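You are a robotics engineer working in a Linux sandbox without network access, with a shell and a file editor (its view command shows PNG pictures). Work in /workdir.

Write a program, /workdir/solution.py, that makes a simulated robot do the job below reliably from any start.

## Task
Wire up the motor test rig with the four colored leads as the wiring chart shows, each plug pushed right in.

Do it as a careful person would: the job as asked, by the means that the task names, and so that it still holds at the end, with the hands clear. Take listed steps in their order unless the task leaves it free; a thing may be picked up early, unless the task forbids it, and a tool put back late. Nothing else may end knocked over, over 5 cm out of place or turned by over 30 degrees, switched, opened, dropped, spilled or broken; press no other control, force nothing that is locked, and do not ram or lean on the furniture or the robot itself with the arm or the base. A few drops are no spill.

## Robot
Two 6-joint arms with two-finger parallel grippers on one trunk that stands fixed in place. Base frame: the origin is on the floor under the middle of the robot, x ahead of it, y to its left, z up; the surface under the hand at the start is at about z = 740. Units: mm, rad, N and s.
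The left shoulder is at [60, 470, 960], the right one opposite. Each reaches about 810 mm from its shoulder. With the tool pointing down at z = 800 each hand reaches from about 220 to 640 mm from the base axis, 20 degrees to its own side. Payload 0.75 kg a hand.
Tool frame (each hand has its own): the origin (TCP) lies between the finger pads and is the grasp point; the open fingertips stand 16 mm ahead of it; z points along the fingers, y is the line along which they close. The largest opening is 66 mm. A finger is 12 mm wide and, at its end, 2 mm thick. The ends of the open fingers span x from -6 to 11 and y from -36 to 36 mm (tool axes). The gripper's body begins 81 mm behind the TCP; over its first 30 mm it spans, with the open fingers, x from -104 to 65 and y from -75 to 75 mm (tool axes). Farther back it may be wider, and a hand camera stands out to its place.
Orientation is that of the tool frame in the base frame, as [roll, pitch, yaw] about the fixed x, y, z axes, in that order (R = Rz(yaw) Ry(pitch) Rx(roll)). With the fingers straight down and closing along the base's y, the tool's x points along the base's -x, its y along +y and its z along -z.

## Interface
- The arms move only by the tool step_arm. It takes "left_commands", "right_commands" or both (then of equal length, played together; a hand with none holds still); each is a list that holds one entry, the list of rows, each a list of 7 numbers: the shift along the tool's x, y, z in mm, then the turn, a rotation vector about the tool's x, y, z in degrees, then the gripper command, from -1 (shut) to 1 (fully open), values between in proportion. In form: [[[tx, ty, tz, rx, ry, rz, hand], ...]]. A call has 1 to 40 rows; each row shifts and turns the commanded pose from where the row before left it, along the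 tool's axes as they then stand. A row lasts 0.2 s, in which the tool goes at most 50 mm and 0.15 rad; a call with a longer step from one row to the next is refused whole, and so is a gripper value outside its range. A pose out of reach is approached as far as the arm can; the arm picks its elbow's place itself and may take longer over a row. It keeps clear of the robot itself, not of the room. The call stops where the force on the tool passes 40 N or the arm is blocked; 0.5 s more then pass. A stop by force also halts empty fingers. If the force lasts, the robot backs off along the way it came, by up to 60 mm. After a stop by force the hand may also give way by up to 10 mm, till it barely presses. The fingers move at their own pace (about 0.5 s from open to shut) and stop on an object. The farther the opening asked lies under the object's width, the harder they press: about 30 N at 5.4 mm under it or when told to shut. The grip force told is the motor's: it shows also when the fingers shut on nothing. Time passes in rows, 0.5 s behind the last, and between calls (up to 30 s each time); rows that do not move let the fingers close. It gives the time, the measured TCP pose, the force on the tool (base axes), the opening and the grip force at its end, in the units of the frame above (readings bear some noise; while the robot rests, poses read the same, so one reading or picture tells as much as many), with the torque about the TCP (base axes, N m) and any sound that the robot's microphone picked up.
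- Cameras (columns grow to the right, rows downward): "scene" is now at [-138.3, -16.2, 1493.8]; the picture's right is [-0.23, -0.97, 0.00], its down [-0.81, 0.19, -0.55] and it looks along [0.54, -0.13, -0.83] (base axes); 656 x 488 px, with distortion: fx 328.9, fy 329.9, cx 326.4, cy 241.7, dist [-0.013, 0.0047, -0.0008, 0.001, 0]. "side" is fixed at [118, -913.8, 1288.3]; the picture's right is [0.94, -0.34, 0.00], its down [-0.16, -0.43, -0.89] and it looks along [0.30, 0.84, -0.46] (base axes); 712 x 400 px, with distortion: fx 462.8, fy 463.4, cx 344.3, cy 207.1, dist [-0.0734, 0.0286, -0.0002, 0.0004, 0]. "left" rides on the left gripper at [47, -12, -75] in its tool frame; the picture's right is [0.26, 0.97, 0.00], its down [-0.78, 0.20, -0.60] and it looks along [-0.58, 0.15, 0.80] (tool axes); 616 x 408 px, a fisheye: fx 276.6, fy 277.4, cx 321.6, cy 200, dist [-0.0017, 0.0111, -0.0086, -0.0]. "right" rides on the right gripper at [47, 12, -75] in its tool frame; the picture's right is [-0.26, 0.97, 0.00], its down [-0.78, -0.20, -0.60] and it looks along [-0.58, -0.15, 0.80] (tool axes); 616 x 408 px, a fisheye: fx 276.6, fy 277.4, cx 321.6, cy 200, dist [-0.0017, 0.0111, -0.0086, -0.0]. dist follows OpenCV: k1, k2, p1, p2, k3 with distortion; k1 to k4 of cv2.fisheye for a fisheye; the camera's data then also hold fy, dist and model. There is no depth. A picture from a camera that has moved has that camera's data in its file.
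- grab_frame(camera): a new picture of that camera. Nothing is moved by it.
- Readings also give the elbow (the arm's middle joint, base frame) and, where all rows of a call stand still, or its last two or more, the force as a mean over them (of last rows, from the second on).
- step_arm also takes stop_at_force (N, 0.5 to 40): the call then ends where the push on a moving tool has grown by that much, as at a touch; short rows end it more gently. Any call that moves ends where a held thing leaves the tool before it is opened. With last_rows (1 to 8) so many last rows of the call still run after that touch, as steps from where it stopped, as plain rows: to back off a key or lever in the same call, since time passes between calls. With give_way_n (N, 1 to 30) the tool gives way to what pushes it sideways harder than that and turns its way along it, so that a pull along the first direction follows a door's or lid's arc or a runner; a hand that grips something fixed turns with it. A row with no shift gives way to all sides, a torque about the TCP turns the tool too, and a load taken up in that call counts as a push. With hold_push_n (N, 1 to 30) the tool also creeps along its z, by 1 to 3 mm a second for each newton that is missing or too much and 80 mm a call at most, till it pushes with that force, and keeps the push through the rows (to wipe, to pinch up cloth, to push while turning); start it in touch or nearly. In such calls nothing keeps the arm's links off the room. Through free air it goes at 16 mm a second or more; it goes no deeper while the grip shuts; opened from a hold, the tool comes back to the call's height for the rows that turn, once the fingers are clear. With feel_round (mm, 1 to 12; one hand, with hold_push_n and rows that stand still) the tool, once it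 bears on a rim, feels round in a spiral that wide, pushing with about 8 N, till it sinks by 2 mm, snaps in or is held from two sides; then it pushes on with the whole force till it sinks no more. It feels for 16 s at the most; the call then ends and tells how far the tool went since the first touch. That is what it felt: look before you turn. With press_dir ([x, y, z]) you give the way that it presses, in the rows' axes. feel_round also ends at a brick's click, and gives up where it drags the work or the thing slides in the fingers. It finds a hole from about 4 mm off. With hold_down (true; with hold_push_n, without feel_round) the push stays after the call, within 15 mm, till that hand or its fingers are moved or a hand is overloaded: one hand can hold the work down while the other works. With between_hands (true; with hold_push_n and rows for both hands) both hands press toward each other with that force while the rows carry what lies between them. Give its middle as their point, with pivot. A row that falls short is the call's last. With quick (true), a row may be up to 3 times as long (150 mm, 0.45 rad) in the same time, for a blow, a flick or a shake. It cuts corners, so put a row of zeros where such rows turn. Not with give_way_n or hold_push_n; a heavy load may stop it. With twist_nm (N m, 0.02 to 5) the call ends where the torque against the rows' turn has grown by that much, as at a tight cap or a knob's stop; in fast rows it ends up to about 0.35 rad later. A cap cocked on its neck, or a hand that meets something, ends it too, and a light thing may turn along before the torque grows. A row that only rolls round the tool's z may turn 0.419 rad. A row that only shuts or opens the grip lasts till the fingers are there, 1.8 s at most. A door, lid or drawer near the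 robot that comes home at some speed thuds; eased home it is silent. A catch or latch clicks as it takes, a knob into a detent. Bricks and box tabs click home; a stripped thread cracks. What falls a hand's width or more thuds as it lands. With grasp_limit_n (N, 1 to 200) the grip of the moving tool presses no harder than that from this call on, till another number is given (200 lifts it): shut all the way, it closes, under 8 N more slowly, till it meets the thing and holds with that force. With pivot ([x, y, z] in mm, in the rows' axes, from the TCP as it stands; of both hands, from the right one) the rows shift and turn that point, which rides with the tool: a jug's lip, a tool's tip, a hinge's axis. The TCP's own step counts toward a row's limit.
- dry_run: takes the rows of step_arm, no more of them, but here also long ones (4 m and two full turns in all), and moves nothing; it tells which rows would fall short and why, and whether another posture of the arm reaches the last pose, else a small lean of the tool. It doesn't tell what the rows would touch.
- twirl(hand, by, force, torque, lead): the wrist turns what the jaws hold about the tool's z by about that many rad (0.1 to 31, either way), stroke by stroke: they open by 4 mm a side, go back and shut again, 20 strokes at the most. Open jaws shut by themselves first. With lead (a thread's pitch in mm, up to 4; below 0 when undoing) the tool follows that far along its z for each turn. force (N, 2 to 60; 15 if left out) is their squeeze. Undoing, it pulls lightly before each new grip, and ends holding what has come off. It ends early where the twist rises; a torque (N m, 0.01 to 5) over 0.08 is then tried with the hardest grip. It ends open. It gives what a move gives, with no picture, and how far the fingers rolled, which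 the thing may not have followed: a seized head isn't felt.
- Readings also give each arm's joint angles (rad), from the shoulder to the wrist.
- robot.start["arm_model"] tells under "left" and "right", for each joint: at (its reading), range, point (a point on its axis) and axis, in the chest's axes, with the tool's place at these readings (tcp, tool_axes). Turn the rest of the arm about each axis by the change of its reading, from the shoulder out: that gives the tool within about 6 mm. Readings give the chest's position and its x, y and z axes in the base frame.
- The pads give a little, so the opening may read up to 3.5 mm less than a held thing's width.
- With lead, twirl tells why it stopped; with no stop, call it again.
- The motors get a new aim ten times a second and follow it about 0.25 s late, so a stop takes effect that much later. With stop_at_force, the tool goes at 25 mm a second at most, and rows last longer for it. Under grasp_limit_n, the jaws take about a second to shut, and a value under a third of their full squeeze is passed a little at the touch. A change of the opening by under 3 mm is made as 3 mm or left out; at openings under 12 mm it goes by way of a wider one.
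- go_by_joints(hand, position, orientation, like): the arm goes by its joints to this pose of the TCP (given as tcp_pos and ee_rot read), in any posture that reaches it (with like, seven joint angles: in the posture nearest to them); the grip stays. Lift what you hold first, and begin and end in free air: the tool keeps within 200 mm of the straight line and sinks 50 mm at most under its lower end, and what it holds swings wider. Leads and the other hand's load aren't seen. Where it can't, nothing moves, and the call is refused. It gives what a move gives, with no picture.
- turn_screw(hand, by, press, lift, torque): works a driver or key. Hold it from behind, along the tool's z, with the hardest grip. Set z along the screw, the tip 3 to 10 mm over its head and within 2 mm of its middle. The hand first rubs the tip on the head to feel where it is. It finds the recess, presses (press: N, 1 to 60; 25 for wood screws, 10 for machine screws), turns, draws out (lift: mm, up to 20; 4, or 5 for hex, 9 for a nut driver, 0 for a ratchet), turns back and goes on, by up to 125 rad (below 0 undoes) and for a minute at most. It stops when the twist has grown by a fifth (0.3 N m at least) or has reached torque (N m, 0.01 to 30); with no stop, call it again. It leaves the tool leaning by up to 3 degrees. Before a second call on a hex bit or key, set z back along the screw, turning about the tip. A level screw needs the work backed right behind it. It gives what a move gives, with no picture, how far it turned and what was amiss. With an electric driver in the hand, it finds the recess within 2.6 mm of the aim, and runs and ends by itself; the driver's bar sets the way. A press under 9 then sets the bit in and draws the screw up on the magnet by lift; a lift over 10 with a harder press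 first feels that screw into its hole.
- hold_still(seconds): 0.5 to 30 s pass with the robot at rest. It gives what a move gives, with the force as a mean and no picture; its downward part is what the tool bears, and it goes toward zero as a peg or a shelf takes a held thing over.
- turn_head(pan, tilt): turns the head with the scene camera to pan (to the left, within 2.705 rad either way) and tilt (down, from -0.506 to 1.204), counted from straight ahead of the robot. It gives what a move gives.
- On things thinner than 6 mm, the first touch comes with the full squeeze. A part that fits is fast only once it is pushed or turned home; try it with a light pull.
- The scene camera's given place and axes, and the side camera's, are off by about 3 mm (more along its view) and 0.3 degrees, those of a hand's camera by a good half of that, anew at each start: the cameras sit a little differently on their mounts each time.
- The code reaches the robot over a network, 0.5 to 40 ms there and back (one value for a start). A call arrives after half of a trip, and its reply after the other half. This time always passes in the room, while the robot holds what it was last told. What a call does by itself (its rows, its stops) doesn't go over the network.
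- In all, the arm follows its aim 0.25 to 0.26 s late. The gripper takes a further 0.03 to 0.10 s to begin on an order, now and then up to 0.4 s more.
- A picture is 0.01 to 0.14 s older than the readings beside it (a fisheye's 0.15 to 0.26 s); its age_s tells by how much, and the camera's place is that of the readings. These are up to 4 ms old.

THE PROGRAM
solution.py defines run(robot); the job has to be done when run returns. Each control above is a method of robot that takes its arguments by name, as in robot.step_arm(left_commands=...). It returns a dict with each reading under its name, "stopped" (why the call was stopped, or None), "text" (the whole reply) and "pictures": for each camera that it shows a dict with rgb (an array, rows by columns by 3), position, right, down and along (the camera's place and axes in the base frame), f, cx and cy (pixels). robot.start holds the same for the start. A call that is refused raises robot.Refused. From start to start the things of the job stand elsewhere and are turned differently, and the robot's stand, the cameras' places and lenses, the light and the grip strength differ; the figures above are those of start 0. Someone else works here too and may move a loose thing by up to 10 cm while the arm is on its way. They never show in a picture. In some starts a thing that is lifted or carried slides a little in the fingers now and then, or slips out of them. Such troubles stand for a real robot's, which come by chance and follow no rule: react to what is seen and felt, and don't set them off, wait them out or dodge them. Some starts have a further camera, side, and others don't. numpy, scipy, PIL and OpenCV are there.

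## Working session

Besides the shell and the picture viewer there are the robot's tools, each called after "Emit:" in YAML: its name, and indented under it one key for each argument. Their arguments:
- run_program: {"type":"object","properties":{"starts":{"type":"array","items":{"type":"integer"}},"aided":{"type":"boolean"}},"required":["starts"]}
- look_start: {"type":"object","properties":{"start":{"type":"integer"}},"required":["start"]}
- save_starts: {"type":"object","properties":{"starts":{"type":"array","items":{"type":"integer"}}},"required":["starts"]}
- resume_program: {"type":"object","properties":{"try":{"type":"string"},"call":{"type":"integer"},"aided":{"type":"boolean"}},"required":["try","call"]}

Start 0 reads:
t: 0.0
left_tcp_pos: [353.2, 21.1, 987.6]
left_ee_rot: [3.13, -0.009, 3.14]
left_contact_force: [-0.7, 0.6, -0.8]
left_wrist_torque: [-0.03, -0.01, 0.04]
left_opening: 66.0
left_gripper_force: 0.1
left_joint angles: [0.991, 0.717, 0.0, 0.717, 0.002, 1.723, 0.99]
left_elbow: [193.1, 267.0, 1147.1]
right_tcp_pos: [363.8, -314.0, 1017.7]
right_ee_rot: [-3.138, -0.009, -3.14]
right_contact_force: [-0.9, -1.0, -0.7]
right_wrist_torque: [0.02, 0.0, 0.02]
right_opening: 66.0
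right_gripper_force: 0.1
right_joint angles: [0.473, -0.042, 0.0, 1.763, 0.002, 1.431, 0.469]
right_elbow: [101.9, -449.1, 1262.0]
chest position: [-0.2, -0.1, 959.9]
chest axes: [[1.0, 0.0, 0.0], [0.0, 1.0, 0.0], [0.0, 0.0, 1.0]]
head pan, tilt: [-0.23, 0.984]
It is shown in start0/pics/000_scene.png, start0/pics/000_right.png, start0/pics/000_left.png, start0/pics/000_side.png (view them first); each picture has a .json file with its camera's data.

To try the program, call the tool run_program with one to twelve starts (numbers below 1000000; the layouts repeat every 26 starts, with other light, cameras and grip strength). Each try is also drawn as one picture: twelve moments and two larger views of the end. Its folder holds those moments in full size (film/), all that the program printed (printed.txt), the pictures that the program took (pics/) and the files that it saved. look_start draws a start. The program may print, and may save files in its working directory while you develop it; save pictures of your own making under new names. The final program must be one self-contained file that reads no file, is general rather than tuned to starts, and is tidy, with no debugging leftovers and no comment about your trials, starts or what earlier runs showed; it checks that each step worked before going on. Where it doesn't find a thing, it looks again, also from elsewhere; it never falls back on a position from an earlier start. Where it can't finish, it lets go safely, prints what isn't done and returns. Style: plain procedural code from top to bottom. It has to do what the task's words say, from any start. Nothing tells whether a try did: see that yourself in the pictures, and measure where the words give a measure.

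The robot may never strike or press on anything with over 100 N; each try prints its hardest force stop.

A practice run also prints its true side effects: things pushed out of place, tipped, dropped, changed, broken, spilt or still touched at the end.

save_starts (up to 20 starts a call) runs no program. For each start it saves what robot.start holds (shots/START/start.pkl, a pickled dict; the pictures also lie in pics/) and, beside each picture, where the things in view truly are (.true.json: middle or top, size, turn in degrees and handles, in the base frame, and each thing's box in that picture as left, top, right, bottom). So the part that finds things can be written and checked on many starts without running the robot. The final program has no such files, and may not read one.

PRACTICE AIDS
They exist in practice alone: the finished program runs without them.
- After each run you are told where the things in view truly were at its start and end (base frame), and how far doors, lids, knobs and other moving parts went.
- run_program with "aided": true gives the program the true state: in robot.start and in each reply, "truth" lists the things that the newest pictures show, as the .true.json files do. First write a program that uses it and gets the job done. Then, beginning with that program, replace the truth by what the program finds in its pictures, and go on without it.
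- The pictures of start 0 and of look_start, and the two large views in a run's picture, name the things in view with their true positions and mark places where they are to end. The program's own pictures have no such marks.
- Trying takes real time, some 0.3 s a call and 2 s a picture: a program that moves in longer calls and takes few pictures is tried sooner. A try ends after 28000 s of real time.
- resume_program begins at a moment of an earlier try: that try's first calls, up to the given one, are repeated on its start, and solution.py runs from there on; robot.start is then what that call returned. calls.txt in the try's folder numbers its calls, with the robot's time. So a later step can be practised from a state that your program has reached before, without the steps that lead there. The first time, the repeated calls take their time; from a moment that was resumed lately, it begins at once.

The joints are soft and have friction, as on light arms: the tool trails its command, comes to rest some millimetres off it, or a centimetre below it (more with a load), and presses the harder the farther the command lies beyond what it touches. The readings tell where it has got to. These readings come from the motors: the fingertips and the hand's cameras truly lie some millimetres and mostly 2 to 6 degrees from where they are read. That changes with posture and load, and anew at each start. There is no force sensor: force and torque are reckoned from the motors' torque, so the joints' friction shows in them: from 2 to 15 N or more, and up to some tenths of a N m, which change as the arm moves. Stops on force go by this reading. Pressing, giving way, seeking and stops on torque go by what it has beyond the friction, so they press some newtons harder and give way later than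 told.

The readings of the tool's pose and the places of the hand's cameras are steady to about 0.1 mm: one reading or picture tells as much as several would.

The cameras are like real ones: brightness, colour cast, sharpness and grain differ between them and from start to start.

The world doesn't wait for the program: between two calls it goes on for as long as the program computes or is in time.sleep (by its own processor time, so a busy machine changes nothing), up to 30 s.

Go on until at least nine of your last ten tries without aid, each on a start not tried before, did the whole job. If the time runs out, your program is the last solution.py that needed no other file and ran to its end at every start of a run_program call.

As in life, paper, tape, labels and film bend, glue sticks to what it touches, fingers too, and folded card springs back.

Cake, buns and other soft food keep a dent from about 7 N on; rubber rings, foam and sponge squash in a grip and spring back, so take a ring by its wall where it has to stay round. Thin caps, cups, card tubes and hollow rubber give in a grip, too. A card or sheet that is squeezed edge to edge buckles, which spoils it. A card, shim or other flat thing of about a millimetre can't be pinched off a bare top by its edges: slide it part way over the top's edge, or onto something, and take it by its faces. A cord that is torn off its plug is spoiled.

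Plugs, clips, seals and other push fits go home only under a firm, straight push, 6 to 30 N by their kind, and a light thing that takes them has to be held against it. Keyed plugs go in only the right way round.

```bash
cd /workdir; ls -laR . | head -50; cat start0/pics/*.json; nproc; free -g; python3 -c "import cv2, numpy, scipy; print(cv2.__version__, numpy.__version__, scipy.__version__)"
```

```text
.:
total 16
drwxr-xr-x  4 agent agent 4096 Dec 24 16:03 .
drwxr-xr-x 22 root  root  4096 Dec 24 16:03 ..
drwxr-xr-x  2 agent agent 4096 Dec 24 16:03 pics
drwxr-xr-x  3 agent agent 4096 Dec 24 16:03 start0

./pics:
total 8
drwxr-xr-x 2 agent agent 4096 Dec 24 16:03 .
drwxr-xr-x 4 agent agent 4096 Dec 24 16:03 ..

./start0:
total 12
drwxr-xr-x 3 agent agent 4096 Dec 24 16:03 .
drwxr-xr-x 4 agent agent 4096 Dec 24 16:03 ..
drwxr-xr-x 2 agent agent 4096 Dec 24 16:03 pics

./start0/pics:
total 1628
drwxr-xr-x 2 agent agent   4096 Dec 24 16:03 .
drwxr-xr-x 3 agent agent   4096 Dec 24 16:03 ..
-rw-r--r-- 1 agent agent    267 Jan  1  1970 000_left.json
-rw-r--r-- 1 agent agent 410978 Jan  1  1970 000_left.png
-rw-r--r-- 1 agent agent    273 Jan  1  1970 000_right.json
-rw-r--r-- 1 agent agent 329900 Jan  1  1970 000_right.png
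-rw-r--r-- 1 agent agent    273 Jan  1  1970 000_scene.json
-rw-r--r-- 1 agent agent 497968 Jan  1  1970 000_scene.png
-rw-r--r-- 1 agent agent    275 Jan  1  1970 000_side.json
-rw-r--r-- 1 agent agent 395969 Jan  1  1970 000_side.png
{"position": [306.6, 6.7, 1063.4], "right": [-0.251, 0.9678, 0.015], "down": [0.7821, 0.1937, 0.5923], "along": [0.5704, 0.1605, -0.8056], "f": 276.6, "cx": 321.6, "cy": 200.0, "fy": 277.4, "dist": [-0.0017, 0.0111, -0.0086, -0.0], "model": "fisheye", "age_s": 0.227}{"position": [318.9, -301.6, 1093.6], "right": [0.2563, 0.9665, -0.0052], "down": [0.781, -0.2039, 0.5903], "along": [0.5696, -0.1553, -0.8072], "f": 276.6, "cx": 321.6, "cy": 200.0, "fy": 277.4, "dist": [-0.0017, 0.0111, -0.0086, -0.0], "model": "fisheye", "age_s": 0.217}{"position": [-138.3, -16.2, 1493.8], "right": [-0.2287, -0.9735, 0.0], "down": [-0.8111, 0.1906, -0.553], "along": [0.5383, -0.1265, -0.8332], "f": 328.9, "cx": 326.4, "cy": 241.7, "fy": 329.9, "dist": [-0.013, 0.0047, -0.0008, 0.001, 0], "model": "radial", "age_s": 0.09}{"position": [118.0, -913.8, 1288.3], "right": [0.9401, -0.3409, 0.0], "down": [-0.1558, -0.4296, -0.8895], "along": [0.3032, 0.8362, -0.457], "f": 462.8, "cx": 344.3, "cy": 207.1, "fy": 463.4, "dist": [-0.0734, 0.0286, -0.0002, 0.0004, 0], "model": "radial", "age_s": 0.078}2
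               total        used        free      shared  buff/cache   available
Mem:               3           0           3           0           0           3
Swap:              0           0           0
4.12.0 2.3.5 1.16.1
```

View /workdir/start0/pics/000_scene.png

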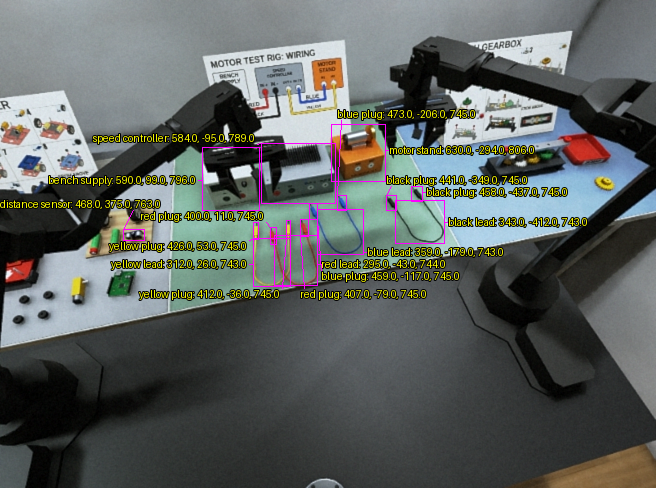

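View /workdir/start0/pics/000_right.png

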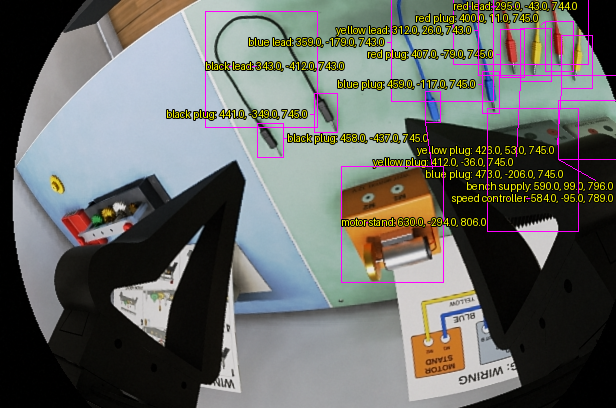

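View /workdir/start0/pics/000_left.png

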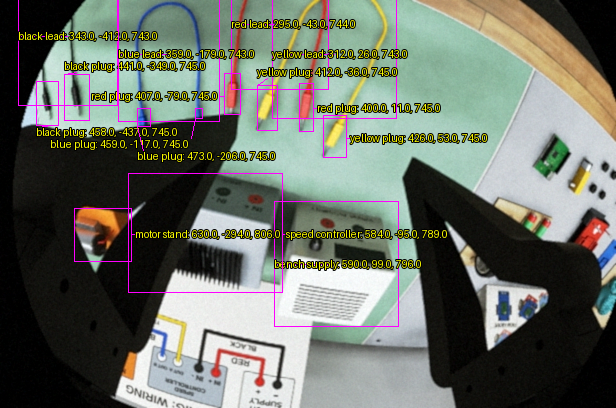

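View /workdir/start0/pics/000_side.png

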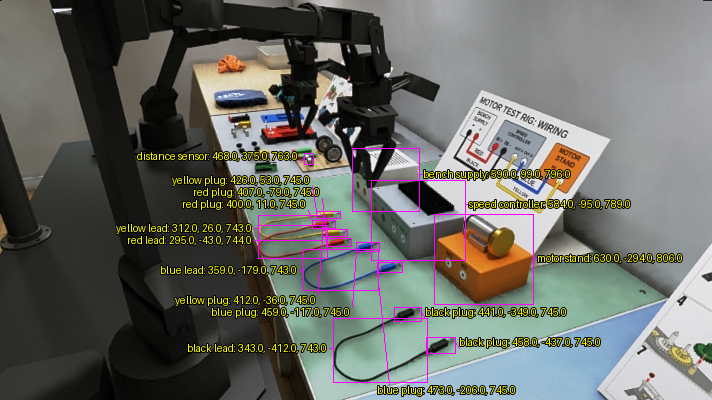

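Emit:
save_starts:
  starts: [0,1,2,3,4,5,6,7,8,9,10,11,12,13,14,15,16,17,18,19]

```text
shots/0: start.pkl, pics/000_scene.true.json, pics/000_right.true.json, pics/000_left.true.json, pics/000_side.true.json
shots/1: start.pkl, pics/000_scene.true.json, pics/000_right.true.json, pics/000_left.true.json, pics/000_side.true.json
shots/2: start.pkl, pics/000_scene.true.json, pics/000_right.true.json, pics/000_left.true.json, pics/000_side.true.json
shots/3: start.pkl, pics/000_scene.true.json, pics/000_right.true.json, pics/000_left.true.json, pics/000_side.true.json
shots/4: start.pkl, pics/000_scene.true.json, pics/000_right.true.json, pics/000_left.true.json, pics/000_side.true.json
shots/5: start.pkl, pics/000_scene.true.json, pics/000_right.true.json, pics/000_left.true.json, pics/000_side.true.json
shots/6: start.pkl, pics/000_scene.true.json, pics/000_right.true.json, pics/000_left.true.json, pics/000_side.true.json
shots/7: start.pkl, pics/000_scene.true.json, pics/000_right.true.json, pics/000_left.true.json, pics/000_side.true.json
shots/8: start.pkl, pics/000_scene.true.json, pics/000_right.true.json, pics/000_left.true.json, pics/000_side.true.json
shots/9: start.pkl, pics/000_scene.true.json, pics/000_right.true.json, pics/000_left.true.json, pics/000_side.true.json
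shots/10: start.pkl, pics/000_scene.true.json, pics/000_right.true.json, pics/000_left.true.json, pics/000_side.true.json
shots/11: start.pkl, pics/000_scene.true.json, pics/000_right.true.json, pics/000_left.true.json, pics/000_side.true.json
shots/12: start.pkl, pics/000_scene.true.json, pics/000_right.true.json, pics/000_left.true.json, pics/000_side.true.json
shots/13: start.pkl, pics/000_scene.true.json, pics/000_right.true.json, pics/000_left.true.json, pics/000_side.true.json
shots/14: start.pkl, pics/000_scene.true.json, pics/000_right.true.json, pics/000_left.true.json, pics/000_side.true.json
shots/15: start.pkl, pics/000_scene.true.json, pics/000_right.true.json, pics/000_left.true.json, pics/000_side.true.json
shots/16: start.pkl, pics/000_scene.true.json, pics/000_right.true.json, pics/000_left.true.json, pics/000_side.true.json
shots/17: start.pkl, pics/000_scene.true.json, pics/000_right.true.json, pics/000_left.true.json, pics/000_side.true.json
shots/18: start.pkl, pics/000_scene.true.json, pics/000_right.true.json, pics/000_left.true.json, pics/000_side.true.json
shots/19: start.pkl, pics/000_scene.true.json, pics/000_right.true.json, pics/000_left.true.json, pics/000_side.true.json
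```

Emit:
save_starts:
  starts: [20,21,22,23,24,25]

```text
shots/20: start.pkl, pics/000_scene.true.json, pics/000_right.true.json, pics/000_left.true.json, pics/000_side.true.json
shots/21: start.pkl, pics/000_scene.true.json, pics/000_right.true.json, pics/000_left.true.json, pics/000_side.true.json
shots/22: start.pkl, pics/000_scene.true.json, pics/000_right.true.json, pics/000_left.true.json, pics/000_side.true.json
shots/23: start.pkl, pics/000_scene.true.json, pics/000_right.true.json, pics/000_left.true.json, pics/000_side.true.json
shots/24: start.pkl, pics/000_scene.true.json, pics/000_right.true.json, pics/000_left.true.json, pics/000_side.true.json
shots/25: start.pkl, pics/000_scene.true.json, pics/000_right.true.json, pics/000_left.true.json, pics/000_side.true.json
```

```bash
cd /workdir; ls shots/0 shots/0/pics; cat shots/0/pics/000_scene.true.json; echo; python3 -c "
import pickle
d=pickle.load(open('shots/0/start.pkl','rb'))
for k,v in d.items():
    if k=='pictures':
        for c,p in v.items():
            print(c,{a:(b if a!='rgb' else b.shape) for a,b in p.items()})
    else: print(k,repr(v))
"
```

```text
shots/0:
pics
start.pkl

shots/0/pics:
000_left.json
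000_left.png
000_left.true.json
000_right.json
000_right.png
000_right.true.json
000_scene.json
000_scene.png
000_scene.true.json
000_side.json
000_side.png
000_side.true.json
{"time_s": 0.0, "things": [{"name": "red lead", "centre": [295.0, -43.0, 744.0], "corners": [[241.0, -22.0, 745.0], [246.0, -78.0, 742.0], [377.0, -81.0, 745.0], [370.0, 8.0, 745.0]], "top_z": 746.0, "box": [274, 235, 317, 285]}, {"name": "red plug", "centre": [400.0, 11.0, 745.0], "size": [11.0, 11.0, 60.0], "yaw": -85.0, "tilt": 90, "foot_top_z": [740.0, 751.0], "box": [270, 227, 276, 244]}, {"name": "red plug", "centre": [407.0, -79.0, 745.0], "size": [11.0, 11.0, 60.0], "yaw": -85.0, "tilt": 90, "foot_top_z": [740.0, 751.0], "box": [300, 219, 308, 236]}, {"name": "black lead", "centre": [343.0, -412.0, 743.0], "corners": [[297.0, -382.0, 742.0], [302.0, -454.0, 742.0], [428.0, -442.0, 745.0], [412.0, -354.0, 745.0]], "top_z": 746.0, "box": [395, 200, 444, 243]}, {"name": "black plug", "centre": [441.0, -349.0, 745.0], "size": [11.0, 11.0, 60.0], "yaw": -80.0, "tilt": 90, "foot_top_z": [740.0, 751.0], "box": [386, 195, 396, 210]}, {"name": "black plug", "centre": [458.0, -437.0, 745.0], "size": [11.0, 11.0, 60.0], "yaw": -80.0, "tilt": 90, "foot_top_z": [740.0, 751.0], "box": [411, 186, 422, 201]}, {"name": "yellow lead", "centre": [312.0, 26.0, 743.0], "corners": [[257.0, 9.0, 742.0], [382.0, -31.0, 745.0], [396.0, 58.0, 745.0], [270.0, 66.0, 742.0]], "top_z": 746.0, "box": [253, 238, 290, 286]}, {"name": "yellow plug", "centre": [426.0, 53.0, 745.0], "size": [11.0, 11.0, 60.0], "yaw": -99.0, "tilt": 90, "foot_top_z": [740.0, 751.0], "box": [253, 222, 258, 239]}, {"name": "yellow plug", "centre": [412.0, -36.0, 745.0], "size": [11.0, 11.0, 60.0], "yaw": -99.0, "tilt": 90, "foot_top_z": [740.0,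 751.0], "box": [286, 220, 290, 238]}, {"name": "blue lead", "centre": [359.0, -179.0, 743.0], "corners": [[307.0, -157.0, 742.0], [317.0, -220.0, 742.0], [443.0, -211.0, 745.0], [430.0, -122.0, 745.0]], "top_z": 746.0, "box": [317, 209, 363, 254]}, {"name": "blue plug", "centre": [459.0, -117.0, 745.0], "size": [11.0, 11.0, 60.0], "yaw": -81.0, "tilt": 90, "foot_top_z": [740.0, 751.0], "box": [309, 203, 317, 219]}, {"name": "blue plug", "centre": [473.0, -206.0, 745.0], "size": [11.0, 11.0, 60.0], "yaw": -81.0, "tilt": 90, "foot_top_z": [740.0, 751.0], "box": [337, 195, 346, 210]}, {"name": "bench supply", "centre": [590.0, 99.0, 796.0], "size": [130.0, 141.0, 112.0], "yaw": -89.0, "tilt": 0, "foot_top_z": [740.0, 852.0], "box": [202, 147, 259, 210]}, {"name": "speed controller", "centre": [584.0, -95.0, 789.0], "size": [200.0, 130.0, 98.0], "yaw": -90.0, "tilt": 0, "foot_top_z": [740.0, 838.0], "box": [261, 143, 335, 203]}, {"name": "motor stand", "centre": [630.0, -294.0, 806.0], "size": [130.0, 130.0, 132.0], "yaw": -84.0, "tilt": 0, "foot_top_z": [740.0, 872.0], "box": [331, 124, 385, 181]}, {"name": "distance sensor", "centre": [468.0, 375.0, 763.0], "size": [45.0, 14.0, 30.0], "yaw": -90.0, "tilt": 3, "foot_top_z": [748.0, 779.0], "box": [123, 229, 144, 240]}]}
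stopped None
text 't: 0.0\nleft_tcp_pos: [353.2, 21.1, 987.6]\nleft_ee_rot: [3.13, -0.009, 3.14]\nleft_contact_force: [-0.7, 0.6, -0.8]\nleft_wrist_torque: [-0.03, -0.01, 0.04]\nleft_opening: 66.0\nleft_gripper_force: 0.1\nleft_joint angles: [0.991, 0.717, 0.0, 0.717, 0.002, 1.723, 0.99]\nleft_elbow: [193.1, 267.0, 1147.1]\nright_tcp_pos: [363.8, -314.0, 1017.7]\nright_ee_rot: [-3.138, -0.009, -3.14]\nright_contact_force: [-0.9, -1.0, -0.7]\nright_wrist_torque: [0.02, 0.0, 0.02]\nright_opening: 66.0\nright_gripper_force: 0.1\nright_joint angles: [0.473, -0.042, 0.0, 1.763, 0.002, 1.431, 0.469]\nright_elbow: [101.9, -449.1, 1262.0]\nchest position: [-0.2, -0.1, 959.9]\nchest axes: [[1.0, 0.0, 0.0], [0.0, 1.0, 0.0], [0.0, 0.0, 1.0]]\nhead pan, tilt: [-0.23, 0.984]'
t 0.0
left_tcp_pos [353.2, 21.1, 987.6]
left_ee_rot [3.13, -0.009, 3.14]
left_contact_force [-0.7, 0.6, -0.8]
left_wrist_torque [-0.03, -0.01, 0.04]
left_opening 66.0
left_gripper_force 0.1
left_joint angles [0.991, 0.717, 0.0, 0.717, 0.002, 1.723, 0.99]
left_elbow [193.1, 267.0, 1147.1]
right_tcp_pos [363.8, -314.0, 1017.7]
right_ee_rot [-3.138, -0.009, -3.14]
right_contact_force [-0.9, -1.0, -0.7]
right_wrist_torque [0.02, 0.0, 0.02]
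right_opening 66.0
right_gripper_force 0.1
right_joint angles [0.473, -0.042, 0.0, 1.763, 0.002, 1.431, 0.469]
right_elbow [101.9, -449.1, 1262.0]
chest position [-0.2, -0.1, 959.9]
chest axes [[1.0, 0.0, 0.0], [0.0, 1.0, 0.0], [0.0, 0.0, 1.0]]
head pan, tilt [-0.23, 0.984]
scene {'position': array([-138.3,  -16.2, 1493.8]), 'right': array([-0.2287, -0.9735,  0.    ]), 'down': array([-0.8111,  0.1906, -0.553 ]), 'along': array([ 0.5383, -0.1265, -0.8332]), 'f': 328.9, 'cx': 326.4, 'cy': 241.7, 'fy': 329.9, 'dist': array([-0.013 ,  0.0047, -0.0008,  0.001 ,  0.    ]), 'model': 'radial', 'age_s': 0.09, 'rgb': (488, 656, 3)}
right {'position': array([ 318.9, -301.6, 1093.6]), 'right': array([ 0.2563,  0.9665, -0.0052]), 'down': array([ 0.781 , -0.2039,  0.5903]), 'along': array([ 0.5696, -0.1553, -0.8072]), 'f': 276.6, 'cx': 321.6, 'cy': 200.0, 'fy': 277.4, 'dist': array([-0.0017,  0.0111, -0.0086, -0.    ]), 'model': 'fisheye', 'age_s': 0.217, 'rgb': (408, 616, 3)}
left {'position': array([ 306.6,    6.7, 1063.4]), 'right': array([-0.251 ,  0.9678,  0.015 ]), 'down': array([0.7821, 0.1937, 0.5923]), 'along': array([ 0.5704,  0.1605, -0.8056]), 'f': 276.6, 'cx': 321.6, 'cy': 200.0, 'fy': 277.4, 'dist': array([-0.0017,  0.0111, -0.0086, -0.    ]), 'model': 'fisheye', 'age_s': 0.227, 'rgb': (408, 616, 3)}
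side {'position': array([ 118. , -913.8, 1288.3]), 'right': array([ 0.9401, -0.3409,  0.    ]), 'down': array([-0.1558, -0.4296, -0.8895]), 'along': array([ 0.3032,  0.8362, -0.457 ]), 'f': 462.8, 'cx': 344.3, 'cy': 207.1, 'fy': 463.4, 'dist': array([-0.0734,  0.0286, -0.0002,  0.0004,  0.    ]), 'model': 'radial', 'age_s': 0.078, 'rgb': (400, 712, 3)}
arm_model {'left': {'at': [0.9917, 0.7182, 0.0, 0.71733, 0.00105, 1.72229, 0.9889], 'range': [[-3.05433, 3.05433], [-1.81514, 1.22173], [0.0, 0.0], [0.03491, 3.10669], [-3.05433, 3.05433], [-1.8326, 2.19911], [-3.05433, 3.05433]], 'point': [[60.0, 470.0, -48.0], [60.0, 470.0, 0.0], [60.0, 470.0, 0.0], [192.6, 267.2, 186.7], [301.0, 101.4, 213.7], [355.2, 18.4, 227.2], [354.2, 19.8, 122.4]], 'axis': [[0.0, 0.0, -1.0], [0.837, 0.5472, 0.0], [0.0, 0.0, 0.0], [0.837, 0.5472, 0.0], [-0.5422, 0.8294, -0.1349], [0.8371, 0.5471, -0.0011], [0.0098, -0.0131, 0.9999]], 'slides': [False, False, False, False, False, False, False], 'tcp': [353.3, 21.0, 27.5], 'tool_axes': [[-1.0, 0.0021, 0.009], [0.0022, 0.9999, 0.013], [-0.009, 0.0131, -0.9999]]}, 'right': {'at': [0.47368, -0.04276, 0.0, 1.76313, 0.00192, 1.43169, 0.47002], 'range': [[-3.05433, 3.05433], [-1.81514, 1.22173], [0.0, 0.0], [0.03491, 3.10669], [-3.05433, 3.05433], [-1.8326, 2.19911], [-3.05433, 3.05433]], 'point': [[60.0, -470.0, -48.1], [60.0, -470.0, 0.0], [60.0, -470.0, 0.0], [101.5, -448.7, 302.3], [277.5, -358.5, 272.4], [365.5, -313.4, 257.5], [364.4, -313.7, 152.8]], 'axis': [[0.0, 0.0, 1.0], [-0.4562, 0.8899, 0.0], [0.0, 0.0, 0.0], [-0.4562, 0.8899, 0.0], [0.8799, 0.4511, -0.1491], [-0.456, 0.89, 0.0018], [-0.0102, -0.0032, -0.9999]], 'slides': [False, False, False, False, False, False, False], 'tcp': [363.6, -314.0, 57.8], 'tool_axes': [[-1.0, -0.0026, 0.0094], [-0.0026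, 1.0, -0.0032], [-0.0094, -0.0032, -1.0]]}}
```

```bash
cd /workdir; cat > /tmp/summ.py <<'E'
import pickle,json,glob,numpy as np
for s in range(26):
    d=pickle.load(open(f'shots/{s}/start.pkl','rb'))
    T={}
    for f in glob.glob(f'shots/{s}/pics/*.true.json'):
        for t in json.load(open(f))['things']:
            T[(t['name'],tuple(t['centre']))]=t
    print('==',s,list(d['pictures']),d['left_tcp_pos'],d['right_tcp_pos'],d['chest position'],d['head pan, tilt'],d['pictures']['scene']['position'],d['pictures']['scene']['f'],d['pictures']['left']['f'],d['arm_model']['left']['point'][0])
    for k in sorted(T,key=lambda k:-k[1][1]):
        t=T[k]
        if 'lead' in k[0]: continue
        if 'plug' in k[0]: print('   ',k[0][:3],t['centre'],t['yaw'],end='')
    print()
    for k in sorted(T,key=lambda k:-k[1][1]):
        t=T[k]
        if 'lead' in k[0] or 'plug' in k[0]: continue
        print('      ',k[0],t['centre'],t.get('size'),t.get('yaw'))
E
python3 /tmp/summ.py
```

```text
== 0 ['scene', 'right', 'left', 'side'] [353.2, 21.1, 987.6] [363.8, -314.0, 1017.7] [-0.2, -0.1, 959.9] [-0.23, 0.984] [-138.3  -16.2 1493.8] 328.9 276.6 [60.0, 470.0, -48.0]
    yel [426.0, 53.0, 745.0] -99.0    red [400.0, 11.0, 745.0] -85.0    yel [412.0, -36.0, 745.0] -99.0    red [407.0, -79.0, 745.0] -85.0    blu [459.0, -117.0, 745.0] -81.0    blu [473.0, -206.0, 745.0] -81.0    bla [441.0, -349.0, 745.0] -80.0    bla [458.0, -437.0, 745.0] -80.0
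       distance sensor [468.0, 375.0, 763.0] [45.0, 14.0, 30.0] -90.0
       bench supply [590.0, 99.0, 796.0] [130.0, 141.0, 112.0] -89.0
       speed controller [584.0, -95.0, 789.0] [200.0, 130.0, 98.0] -90.0
       motor stand [630.0, -294.0, 806.0] [130.0, 130.0, 132.0] -84.0
== 1 ['scene', 'right', 'left', 'side'] [353.1, 20.3, 987.6] [317.6, -272.3, 1110.8] [-0.1, -0.1, 959.8] [0.106, 0.897] [-131.8    8.  1500.2] 272.4 276.6 [60.0, 470.0, -48.0]
    yel [404.0, 234.0, 745.0] -106.0    yel [379.0, 148.0, 745.0] -106.0    red [373.0, 52.0, 745.0] -73.0    red [399.0, -34.0, 745.0] -73.0    blu [379.0, -151.0, 745.0] -106.0    blu [354.0, -238.0, 745.0] -106.0    bla [406.0, -272.0, 745.0] -89.0    bla [406.0, -362.0, 745.0] -89.0
       distance sensor [418.0, 375.0, 763.0] [45.0, 14.0, 30.0] -90.0
       bench supply [519.0, 104.0, 796.0] [130.0, 141.0, 112.0] -91.0
       speed controller [534.0, -88.0, 789.0] [200.0, 130.0, 98.0] -93.0
       motor stand [555.0, -300.0, 806.0] [130.0, 130.0, 132.0] -93.0
== 2 ['scene', 'right', 'left', 'side'] [318.4, 156.2, 1062.0] [330.8, -126.8, 1051.5] [0.1, 0.1, 960.1] [0.009, 0.857] [-1.2930e+02  7.0000e-01  1.5033e+03] 300.1 276.6 [60.0, 470.0, -48.0]
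    yel [420.0, 297.0, 745.0] -119.0    yel [377.0, 218.0, 745.0] -119.0    red [383.0, 112.0, 745.0] -120.0    red [338.0, 34.0, 745.0] -120.0    blu [401.0, -73.0, 745.0] -70.0    blu [431.0, -157.0, 745.0] -70.0    bla [429.0, -253.0, 745.0] -59.0    bla [476.0, -331.0, 745.0] -59.0
       distance sensor [418.0, 475.0, 763.0] [45.0, 14.0, 30.0] -90.0
       bench supply [569.0, 204.0, 796.0] [130.0, 141.0, 112.0] -67.0
       speed controller [532.0, -7.0, 789.0] [200.0, 130.0, 98.0] -91.0
       motor stand [568.0, -216.0, 806.0] [130.0, 130.0, 132.0] -103.0
== 3 ['scene', 'right', 'left', 'side'] [328.5, 130.8, 989.1] [272.4, -99.6, 1061.4] [0.1, 0.0, 960.0] [0.218, 1.009] [-139.5   15.  1492.1] 320.1 276.6 [60.0, 470.0, -48.0]
    yel [432.0, 259.0, 745.0] -121.0    yel [385.0, 182.0, 745.0] -121.0    red [431.0, 90.0, 745.0] -88.0    blu [422.0, 51.0, 745.0] -91.0    red [433.0, 0.0, 745.0] -89.0    blu [412.0, -39.0, 745.0] -97.0    bla [376.0, -218.0, 745.0] -122.0    bla [328.0, -294.0, 745.0] -122.0
       distance sensor [418.0, 475.0, 763.0] [45.0, 14.0, 30.0] -90.0
       bench supply [569.0, 198.0, 796.0] [130.0, 141.0, 112.0] -85.0
       speed controller [563.0, 3.0, 789.0] [200.0, 130.0, 98.0] -89.0
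       motor stand [544.0, -236.0, 806.0] [130.0, 130.0, 132.0] -116.0
== 4 ['scene', 'right', 'left', 'side'] [352.4, 41.0, 1032.4] [332.0, -254.5, 1063.0] [-0.0, -0.2, 959.9] [-0.098, 0.873] [-130.4   -7.6 1502.1] 316.1 276.6 [60.0, 470.0, -48.0]
    yel [323.0, 189.0, 745.0] -63.0    yel [364.0, 110.0, 746.0] -65.0    red [408.0, 57.0, 745.0] -104.0    red [387.0, -30.0, 745.0] -104.0    blu [404.0, -144.0, 745.0] -64.0    blu [442.0, -225.0, 745.0] -64.0    bla [377.0, -323.0, 745.0] -64.0    bla [417.0, -403.0, 745.0] -64.0
       distance sensor [418.0, 375.0, 763.0] [45.0, 14.0, 30.0] -90.0
       bench supply [550.0, 105.0, 796.0] [130.0, 141.0, 112.0] -97.0
       speed controller [560.0, -88.0, 789.0] [200.0, 130.0, 98.0] -88.0
       motor stand [568.0, -289.0, 806.0] [130.0, 130.0, 132.0] -100.0
== 5 ['scene', 'right', 'left', 'side'] [262.5, 123.4, 1075.4] [374.1, -187.4, 1024.5] [0.1, 0.1, 959.9] [-0.148, 0.908] [-132.7  -11.1 1499.4] 337.8 276.6 [60.0, 470.0, -48.1]
    yel [357.0, 274.0, 745.0] -81.0    yel [371.0, 185.0, 745.0] -81.0    red [356.0, 100.0, 745.0] -87.0    red [361.0, 10.0, 745.0] -87.0    blu [379.0, -94.0, 745.0] -68.0    bla [335.0, -169.0, 745.0] -59.0    blu [412.0, -178.0, 745.0] -68.0    bla [383.0, -245.0, 745.0] -58.0
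       bench supply [530.0, 197.0, 796.0] [130.0, 141.0, 112.0] -95.0
       speed controller [525.0, -15.0, 789.0] [200.0, 130.0, 98.0] -97.0
       motor stand [557.0, -219.0, 806.0] [130.0, 130.0, 132.0] -104.0
== 6 ['scene', 'right', 'left', 'side'] [346.2, 72.9, 988.7] [454.2, -301.3, 1013.3] [-0.1, -0.1, 960.2] [0.047, 1.023] [-138.9    3.2 1491.2] 286.3 276.6 [60.0, 470.0, -48.0]
    yel [423.0, 145.0, 745.0] -89.0    yel [425.0, 55.0, 745.0] -89.0    red [448.0, -34.0, 745.0] -85.0    blu [444.0, -85.0, 745.0] -87.0    red [461.0, -123.0, 745.0] -87.0    blu [448.0, -174.0, 745.0] -88.0    bla [455.0, -231.0, 745.0] -87.0    bla [459.0, -321.0, 745.0] -87.0
       bench supply [618.0, 136.0, 796.0] [130.0, 141.0, 112.0] -88.0
       speed controller [597.0, -64.0, 789.0] [200.0, 130.0, 98.0] -101.0
       motor stand [591.0, -274.0, 806.0] [130.0, 130.0, 132.0] -111.0
       red thumb nut [484.0, -658.0, 837.0] [20.0, 20.0, 12.0] -90.0
== 7 ['scene', 'right', 'left', 'side'] [340.8, 94.8, 988.1] [261.3, -125.3, 1092.8] [-0.0, 0.0, 960.1] [0.066, 0.75] [-124.3    5.5 1511.9] 256.6 276.6 [60.0, 470.0, -48.0]
    yel [478.0, 266.0, 745.0] -105.0    yel [455.0, 179.0, 745.0] -105.0    red [409.0, 46.0, 745.0] -68.0    red [442.0, -38.0, 745.0] -68.0    blu [479.0, -144.0, 745.0] -94.0    blu [470.0, -233.0, 746.0] -95.0    bla [474.0, -284.0, 745.0] -125.0    bla [421.0, -357.0, 745.0] -126.0
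       rover controller [339.0, 453.0, 749.0] [53.0, 68.0, 17.0] -98.0
       distance sensor [468.0, 425.0, 763.0] [45.0, 14.0, 30.0] -90.0
       bench supply [597.0, 157.0, 796.0] [130.0, 141.0, 112.0] -89.0
       speed controller [606.0, -52.0, 789.0] [200.0, 130.0, 98.0] -98.0
== 8 ['scene', 'right', 'left', 'side'] [271.0, 104.1, 1063.6] [327.2, -134.6, 989.4] [-0.0, -0.1, 960.0] [-0.101, 0.949] [-134.6   -7.3 1496.4] 300.4 276.6 [60.0, 470.0, -48.1]
    yel [387.0, 307.0, 745.0] -116.0    yel [348.0, 226.0, 745.0] -116.0    red [403.0, 162.0, 745.0] -90.0    red [403.0, 72.0, 745.0] -90.0    blu [431.0, 0.0, 745.0] -116.0    blu [392.0, -81.0, 745.0] -116.0    bla [340.0, -199.0, 745.0] -76.0    bla [361.0, -287.0, 745.0] -76.0
       bench supply [549.0, 206.0, 796.0] [130.0, 141.0, 112.0] -87.0
       speed controller [548.0, 13.0, 789.0] [200.0, 130.0, 98.0] -89.0
       motor stand [518.0, -183.0, 806.0] [130.0, 130.0, 132.0] -89.0
== 9 ['scene', 'right', 'left', 'side'] [371.3, 265.7, 1060.7] [342.6, -90.9, 1042.0] [0.1, 0.0, 960.1] [-0.023, 0.885] [-130.7   -1.7 1501.1] 259.8 276.6 [60.0, 470.0, -48.1]
    yel [358.0, 296.0, 745.0] -116.0    yel [319.0, 215.0, 745.0] -116.0    red [365.0, 148.0, 745.0] -120.0    red [320.0, 70.0, 745.0] -120.0    blu [370.0, -30.0, 745.0] -120.0    blu [325.0, -108.0, 745.0] -120.0    bla [340.0, -159.0, 745.0] -78.0    bla [359.0, -247.0, 745.0] -78.0
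       distance sensor [368.0, 525.0, 763.0] [45.0, 14.0, 30.0] -90.0
       bench supply [515.0, 250.0, 796.0] [130.0, 141.0, 112.0] -97.0
       speed controller [514.0, 52.0, 789.0] [200.0, 130.0, 98.0] -93.0
       motor stand [516.0, -170.0, 806.0] [130.0, 130.0, 132.0] -104.0
== 10 ['scene', 'right', 'left', 'side'] [351.5, 226.3, 1064.4] [343.5, -86.0, 1043.8] [0.1, -0.1, 959.9] [0.188, 0.894] [-132.4   14.2 1500.6] 294.1 276.6 [60.0, 470.0, -48.0]
    yel [392.0, 293.0, 745.0] -105.0    yel [369.0, 206.0, 745.0] -105.0    red [359.0, 153.0, 745.0] -77.0    red [379.0, 65.0, 745.0] -77.0    blu [356.0, -9.0, 745.0] -66.0    blu [392.0, -91.0, 745.0] -66.0    bla [448.0, -191.0, 745.0] -89.0    bla [449.0, -281.0, 745.0] -89.0
       distance sensor [418.0, 525.0, 763.0] [45.0, 14.0, 30.0] -90.0
       bench supply [544.0, 238.0, 796.0] [130.0, 141.0, 112.0] -90.0
       speed controller [555.0, 38.0, 789.0] [200.0, 130.0, 98.0] -91.0
       motor stand [576.0, -158.0, 806.0] [130.0, 130.0, 132.0] -92.0
== 11 ['scene', 'right', 'left', 'side'] [330.0, 130.0, 1055.6] [316.9, -159.4, 1073.7] [-0.1, 0.1, 959.8] [0.082, 0.902] [-131.9    6.1 1499.9] 255.4 276.6 [60.0, 470.0, -48.0]
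    yel [433.0, 314.0, 745.0] -93.0    yel [429.0, 225.0, 745.0] -93.0    red [408.0, 101.0, 745.0] -77.0    red [422.0, 14.0, 745.0] -75.0    blu [422.0, -51.0, 745.0] -107.0    blu [391.0, -135.0, 745.0] -110.0    bla [363.0, -215.0, 745.0] -80.0    bla [378.0, -304.0, 745.0] -80.0
       bench supply [562.0, 202.0, 796.0] [130.0, 141.0, 112.0] -80.0
       speed controller [565.0, -5.0, 789.0] [200.0, 130.0, 98.0] -91.0
       motor stand [559.0, -222.0, 806.0] [130.0, 130.0, 132.0] -108.0
== 12 ['scene', 'right', 'left', 'side'] [286.5, 45.3, 1063.4] [368.9, -304.2, 1041.2] [0.1, -0.2, 959.8] [-0.002, 0.85] [-1.2880e+02 -2.0000e-01  1.5039e+03] 325.4 276.6 [60.0, 470.0, -48.0]
    yel [451.0, 160.0, 745.0] -125.0    yel [399.0, 87.0, 745.0] -125.0    red [439.0, 7.0, 745.0] -81.0    red [441.0, -88.0, 745.0] -85.0    blu [426.0, -131.0, 746.0] -112.0    blu [389.0, -215.0, 745.0] -116.0    bla [435.0, -314.0, 745.0] -74.0    bla [460.0, -400.0, 745.0] -74.0
       bench supply [577.0, 114.0, 796.0] [130.0, 141.0, 112.0] -85.0
       speed controller [599.0, -98.0, 789.0] [200.0, 130.0, 98.0] -90.0
       motor stand [613.0, -320.0, 806.0] [130.0, 130.0, 132.0] -99.0
== 13 ['scene', 'right', 'left', 'side'] [334.9, 115.1, 989.0] [312.4, -167.7, 1057.6] [0.0, 0.1, 959.9] [0.127, 0.915] [-132.9    9.4 1498.8] 328.1 276.6 [60.0, 470.0, -48.0]
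    yel [403.0, 247.0, 745.0] -92.0    yel [400.0, 157.0, 745.0] -92.0    red [329.0, 53.0, 745.0] -70.0    blu [394.0, 8.0, 745.0] -97.0    red [359.0, -12.0, 745.0] -67.0    blu [376.0, -85.0, 745.0] -96.0    bla [370.0, -119.0, 745.0] -90.0    bla [370.0, -209.0, 745.0] -90.0
       distance sensor [418.0, 425.0, 763.0] [45.0, 14.0, 30.0] -90.0
       bench supply [526.0, 162.0, 796.0] [130.0, 141.0, 112.0] -85.0
       speed controller [536.0, -42.0, 789.0] [200.0, 130.0, 98.0] -83.0
       motor stand [548.0, -251.0, 806.0] [130.0, 130.0, 132.0] -108.0
== 14 ['scene', 'right', 'left', 'side'] [329.9, 129.3, 989.3] [320.5, -151.3, 1027.8] [0.0, -0.1, 960.0] [-0.316, 1.005] [-141.1  -21.6 1492.4] 277.8 276.6 [60.0, 470.0, -48.1]
    yel [418.0, 249.0, 745.0] -84.0    yel [428.0, 160.0, 745.0] -84.0    red [420.0, 92.0, 745.0] -94.0    red [414.0, 3.0, 745.0] -94.0    blu [396.0, -37.0, 745.0] -75.0    blu [419.0, -124.0, 745.0] -75.0    bla [478.0, -231.0, 745.0] -77.0    bla [499.0, -319.0, 745.0] -77.0
       distance sensor [468.0, 475.0, 763.0] [45.0, 14.0, 30.0] -90.0
       bench supply [601.0, 195.0, 796.0] [130.0, 141.0, 112.0] -101.0
       speed controller [572.0, 2.0, 789.0] [200.0, 130.0, 98.0] -89.0
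       motor stand [598.0, -197.0, 806.0] [130.0, 130.0, 132.0] -90.0
== 15 ['scene', 'right', 'left', 'side'] [320.2, 150.7, 1035.4] [336.8, -108.1, 1029.0] [0.0, -0.0, 959.9] [-0.108, 0.995] [-137.4   -7.5 1493.1] 261.0 276.6 [60.0, 470.0, -48.0]
    yel [456.0, 352.0, 745.0] -111.0    yel [425.0, 268.0, 745.0] -111.0    red [390.0, 108.0, 745.0] -88.0    red [394.0, 18.0, 745.0] -88.0    blu [413.0, -25.0, 745.0] -84.0    blu [423.0, -114.0, 745.0] -84.0    bla [372.0, -249.0, 745.0] -61.0    bla [415.0, -328.0, 745.0] -61.0
       distance sensor [418.0, 475.0, 763.0] [45.0, 14.0, 30.0] -90.0
       bench supply [570.0, 208.0, 796.0] [130.0, 141.0, 112.0] -94.0
       speed controller [580.0, -9.0, 789.0] [200.0, 130.0, 98.0] -99.0
       motor stand [578.0, -207.0, 806.0] [130.0, 130.0, 132.0] -92.0
== 16 ['scene', 'right', 'left', 'side'] [328.5, 133.3, 1031.5] [270.7, -104.5, 1059.0] [0.0, -0.0, 959.9] [0.028, 0.878] [-130.3    2.1 1501.7] 336.1 276.6 [60.0, 470.0, -48.0]
    yel [396.0, 309.0, 745.0] -67.0    yel [431.0, 226.0, 745.0] -67.0    red [469.0, 120.0, 745.0] -105.0    red [445.0, 33.0, 745.0] -105.0    blu [442.0, -34.0, 745.0] -83.0    bla [407.0, -76.0, 745.0] -72.0    blu [453.0, -123.0, 745.0] -83.0    bla [435.0, -162.0, 745.0] -72.0
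       bench supply [605.0, 222.0, 796.0] [130.0, 141.0, 112.0] -79.0
       speed controller [588.0, -3.0, 789.0] [200.0, 130.0, 98.0] -92.0
== 17 ['scene', 'right', 'left', 'side'] [346.7, 71.1, 989.4] [311.6, -168.6, 1114.5] [0.2, 0.1, 959.9] [0.122, 0.918] [-133.1    9.  1498.6] 337.9 276.6 [60.0, 470.0, -48.0]
    yel [365.0, 268.0, 745.0] -68.0    yel [399.0, 185.0, 745.0] -68.0    red [427.0, 63.0, 745.0] -115.0    red [388.0, -19.0, 745.0] -115.0    blu [460.0, -86.0, 745.0] -102.0    bla [427.0, -118.0, 745.0] -75.0    blu [441.0, -174.0, 745.0] -106.0    bla [412.0, -221.0, 745.0] -81.0
       distance sensor [418.0, 425.0, 763.0] [45.0, 14.0, 30.0] -90.0
       bench supply [566.0, 141.0, 796.0] [130.0, 141.0, 112.0] -88.0
       speed controller [577.0, -57.0, 789.0] [200.0, 130.0, 98.0] -89.0
       motor stand [557.0, -250.0, 806.0] [130.0, 130.0, 132.0] -91.0
== 18 ['scene', 'right', 'left', 'side'] [408.7, 225.4, 1010.5] [348.0, -63.6, 987.9] [-0.2, 0.2, 959.8] [-0.019, 0.955] [-134.6   -1.5 1496.1] 327.1 276.6 [60.0, 470.0, -48.0]
    yel [413.0, 229.0, 745.0] -82.0    red [385.0, 167.0, 745.0] -102.0    yel [427.0, 140.0, 745.0] -81.0    red [372.0, 95.0, 745.0] -99.0    blu [424.0, 7.0, 745.0] -106.0    blu [399.0, -80.0, 745.0] -106.0    bla [408.0, -139.0, 745.0] -81.0    bla [422.0, -228.0, 745.0] -81.0
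       distance sensor [418.0, 525.0, 763.0] [45.0, 14.0, 30.0] -90.0
       bench supply [557.0, 284.0, 796.0] [130.0, 141.0, 112.0] -56.0
       speed controller [559.0, 54.0, 789.0] [200.0, 130.0, 98.0] -83.0
       motor stand [554.0, -155.0, 806.0] [130.0, 130.0, 132.0] -94.0
== 19 ['scene', 'right', 'left', 'side'] [385.9, 280.5, 1078.3] [284.8, -55.6, 1064.1] [-0.1, -0.1, 960.1] [0.239, 0.855] [-131.3   18.5 1503.5] 339.3 276.6 [60.0, 470.0, -48.0]
    yel [475.0, 359.0, 745.0] -100.0    yel [459.0, 270.0, 745.0] -100.0    red [446.0, 232.0, 745.0] -86.0    red [452.0, 143.0, 745.0] -86.0    bla [350.0, 6.0, 745.0] -69.0    blu [429.0, -12.0, 745.0] -51.0    bla [381.0, -77.0, 746.0] -71.0    blu [486.0, -82.0, 745.0] -51.0
       distance sensor [468.0, 575.0, 763.0] [45.0, 14.0, 30.0] -90.0
       bench supply [611.0, 304.0, 796.0] [130.0, 141.0, 112.0] -100.0
       speed controller [599.0, 102.0, 789.0] [200.0, 130.0, 98.0] -90.0
       motor stand [614.0, -114.0, 806.0] [130.0, 130.0, 132.0] -94.0
== 20 ['scene', 'right', 'left', 'side'] [334.4, 116.3, 1038.8] [332.2, -122.7, 989.4] [0.1, 0.2, 960.0] [-0.117, 0.953] [-135.    -8.5 1496.1] 306.8 276.6 [60.0, 470.0, -48.1]
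    yel [403.0, 248.0, 745.0] -83.0    yel [414.0, 159.0, 745.0] -83.0    red [364.0, 12.0, 745.0] -116.0    blu [401.0, -54.0, 745.0] -101.0    red [326.0, -70.0, 746.0] -115.0    blu [383.0, -142.0, 745.0] -101.0    bla [368.0, -200.0, 745.0] -104.0    bla [347.0, -287.0, 745.0] -104.0
       bench supply [562.0, 214.0, 796.0] [130.0, 141.0, 112.0] -84.0
       speed controller [552.0, 8.0, 789.0] [200.0, 130.0, 98.0] -91.0
       motor stand [555.0, -201.0, 806.0] [130.0, 130.0, 132.0] -89.0
== 21 ['scene', 'right', 'left', 'side'] [346.6, 74.4, 1038.9] [340.2, -243.7, 1087.0] [0.1, 0.0, 960.0] [0.063, 1.014] [-138.3    4.3 1491.9] 264.9 276.6 [60.0, 470.0, -48.0]
    yel [363.0, 121.0, 745.0] -97.0    red [440.0, 61.0, 745.0] -76.0    yel [352.0, 32.0, 745.0] -97.0    red [463.0, -26.0, 745.0] -76.0    blu [421.0, -100.0, 745.0] -77.0    blu [440.0, -188.0, 745.0] -77.0    bla [396.0, -278.0, 745.0] -65.0    bla [434.0, -360.0, 745.0] -65.0
       bench supply [585.0, 158.0, 796.0] [130.0, 141.0, 112.0] -74.0
       speed controller [621.0, -59.0, 789.0] [200.0, 130.0, 98.0] -87.0
       motor stand [585.0, -284.0, 806.0] [130.0, 130.0, 132.0] -112.0
== 22 ['scene', 'right', 'left', 'side'] [334.8, 115.2, 1044.9] [335.9, -111.6, 990.1] [0.1, 0.1, 960.1] [-0.154, 0.787] [-126.7  -12.5 1508.8] 257.6 276.6 [60.0, 470.0, -48.1]
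    yel [388.0, 321.0, 745.0] -78.0    yel [406.0, 233.0, 745.0] -78.0    red [394.0, 98.0, 745.0] -94.0    red [388.0, 9.0, 745.0] -94.0    blu [428.0, -100.0, 745.0] -69.0    blu [461.0, -184.0, 745.0] -68.0    bla [416.0, -236.0, 746.0] -99.0    bla [402.0, -326.0, 745.0] -99.0
       bench supply [537.0, 213.0, 796.0] [130.0, 141.0, 112.0] -87.0
       speed controller [549.0, 2.0, 789.0] [200.0, 130.0, 98.0] -90.0
       motor stand [583.0, -218.0, 806.0] [130.0, 130.0, 132.0] -101.0
== 23 ['scene', 'right', 'left', 'side'] [396.9, 213.3, 1023.0] [340.5, -97.7, 1039.2] [0.1, 0.1, 960.0] [0.066, 0.784] [-125.8    5.4 1509.1] 327.9 276.6 [60.0, 470.0, -48.0]
    yel [509.0, 403.0, 745.0] -107.0    yel [482.0, 317.0, 745.0] -107.0    red [417.0, 177.0, 745.0] -96.0    red [408.0, 88.0, 745.0] -96.0    blu [476.0, -3.0, 745.0] -108.0    blu [448.0, -88.0, 745.0] -108.0    bla [419.0, -157.0, 745.0] -72.0    bla [447.0, -242.0, 745.0] -72.0
       distance sensor [468.0, 525.0, 763.0] [45.0, 14.0, 30.0] -90.0
       bench supply [619.0, 244.0, 796.0] [130.0, 141.0, 112.0] -94.0
       speed controller [587.0, 50.0, 789.0] [200.0, 130.0, 98.0] -90.0
       motor stand [625.0, -148.0, 806.0] [130.0, 130.0, 132.0] -96.0
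== 24 ['scene', 'right', 'left', 'side'] [363.7, 206.3, 1044.8] [272.7, -98.4, 1061.6] [-0.0, 0.0, 960.1] [0.166, 0.986] [-137.5   11.7 1493.7] 258.6 276.6 [60.0, 470.0, -48.0]
    yel [354.0, 319.0, 745.0] -87.0    yel [359.0, 229.0, 745.0] -87.0    red [460.0, 166.0, 745.0] -112.0    red [427.0, 83.0, 745.0] -112.0    blu [404.0, 33.0, 745.0] -92.0    blu [401.0, -57.0, 745.0] -92.0    bla [374.0, -115.0, 745.0] -74.0    bla [398.0, -202.0, 745.0] -74.0
       distance sensor [468.0, 525.0, 763.0] [45.0, 14.0, 30.0] -90.0
       bench supply [582.0, 240.0, 796.0] [130.0, 141.0, 112.0] -85.0
       speed controller [599.0, 52.0, 789.0] [200.0, 130.0, 98.0] -90.0
       motor stand [608.0, -134.0, 806.0] [130.0, 130.0, 132.0] -86.0
== 25 ['scene', 'right', 'left', 'side'] [337.2, 109.3, 1013.9] [327.1, -134.4, 1058.0] [-0.0, -0.0, 959.9] [0.175, 1.056] [-141.9   11.4 1488.9] 317.2 276.6 [60.0, 470.0, -48.0]
    yel [371.0, 290.0, 745.0] -82.0    yel [383.0, 201.0, 745.0] -82.0    red [383.0, 155.0, 745.0] -69.0    red [415.0, 71.0, 745.0] -69.0    blu [351.0, 0.0, 745.0] -71.0    blu [381.0, -85.0, 745.0] -71.0    bla [422.0, -204.0, 745.0] -116.0    bla [383.0, -285.0, 745.0] -116.0
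       distance sensor [418.0, 475.0, 763.0] [45.0, 14.0, 30.0] -90.0
       bench supply [544.0, 206.0, 796.0] [130.0, 141.0, 112.0] -74.0
       speed controller [556.0, -10.0, 789.0] [200.0, 130.0, 98.0] -85.0
       motor stand [536.0, -211.0, 806.0] [130.0, 130.0, 132.0] -92.0
```

```bash
cd /workdir; mkdir -p v; python3 -c "
from PIL import Image
for k in range(0,26,9):
    W=Image.new('RGB',(3*660,3*450))
    for i in range(9):
        if k+i>25: break
        im=Image.open(f'shots/{k+i}/pics/000_scene.png').crop((160,20,490,320)).resize((660,600),Image.LANCZOS).crop((0,0,660,600)).resize((495,450))
        W.paste(im,((i%3)*500,(i//3)*450))
    W.crop((0,0,1500,1350)).save(f'v/scenes{k}.png')
"
```

```text
(no output)
```

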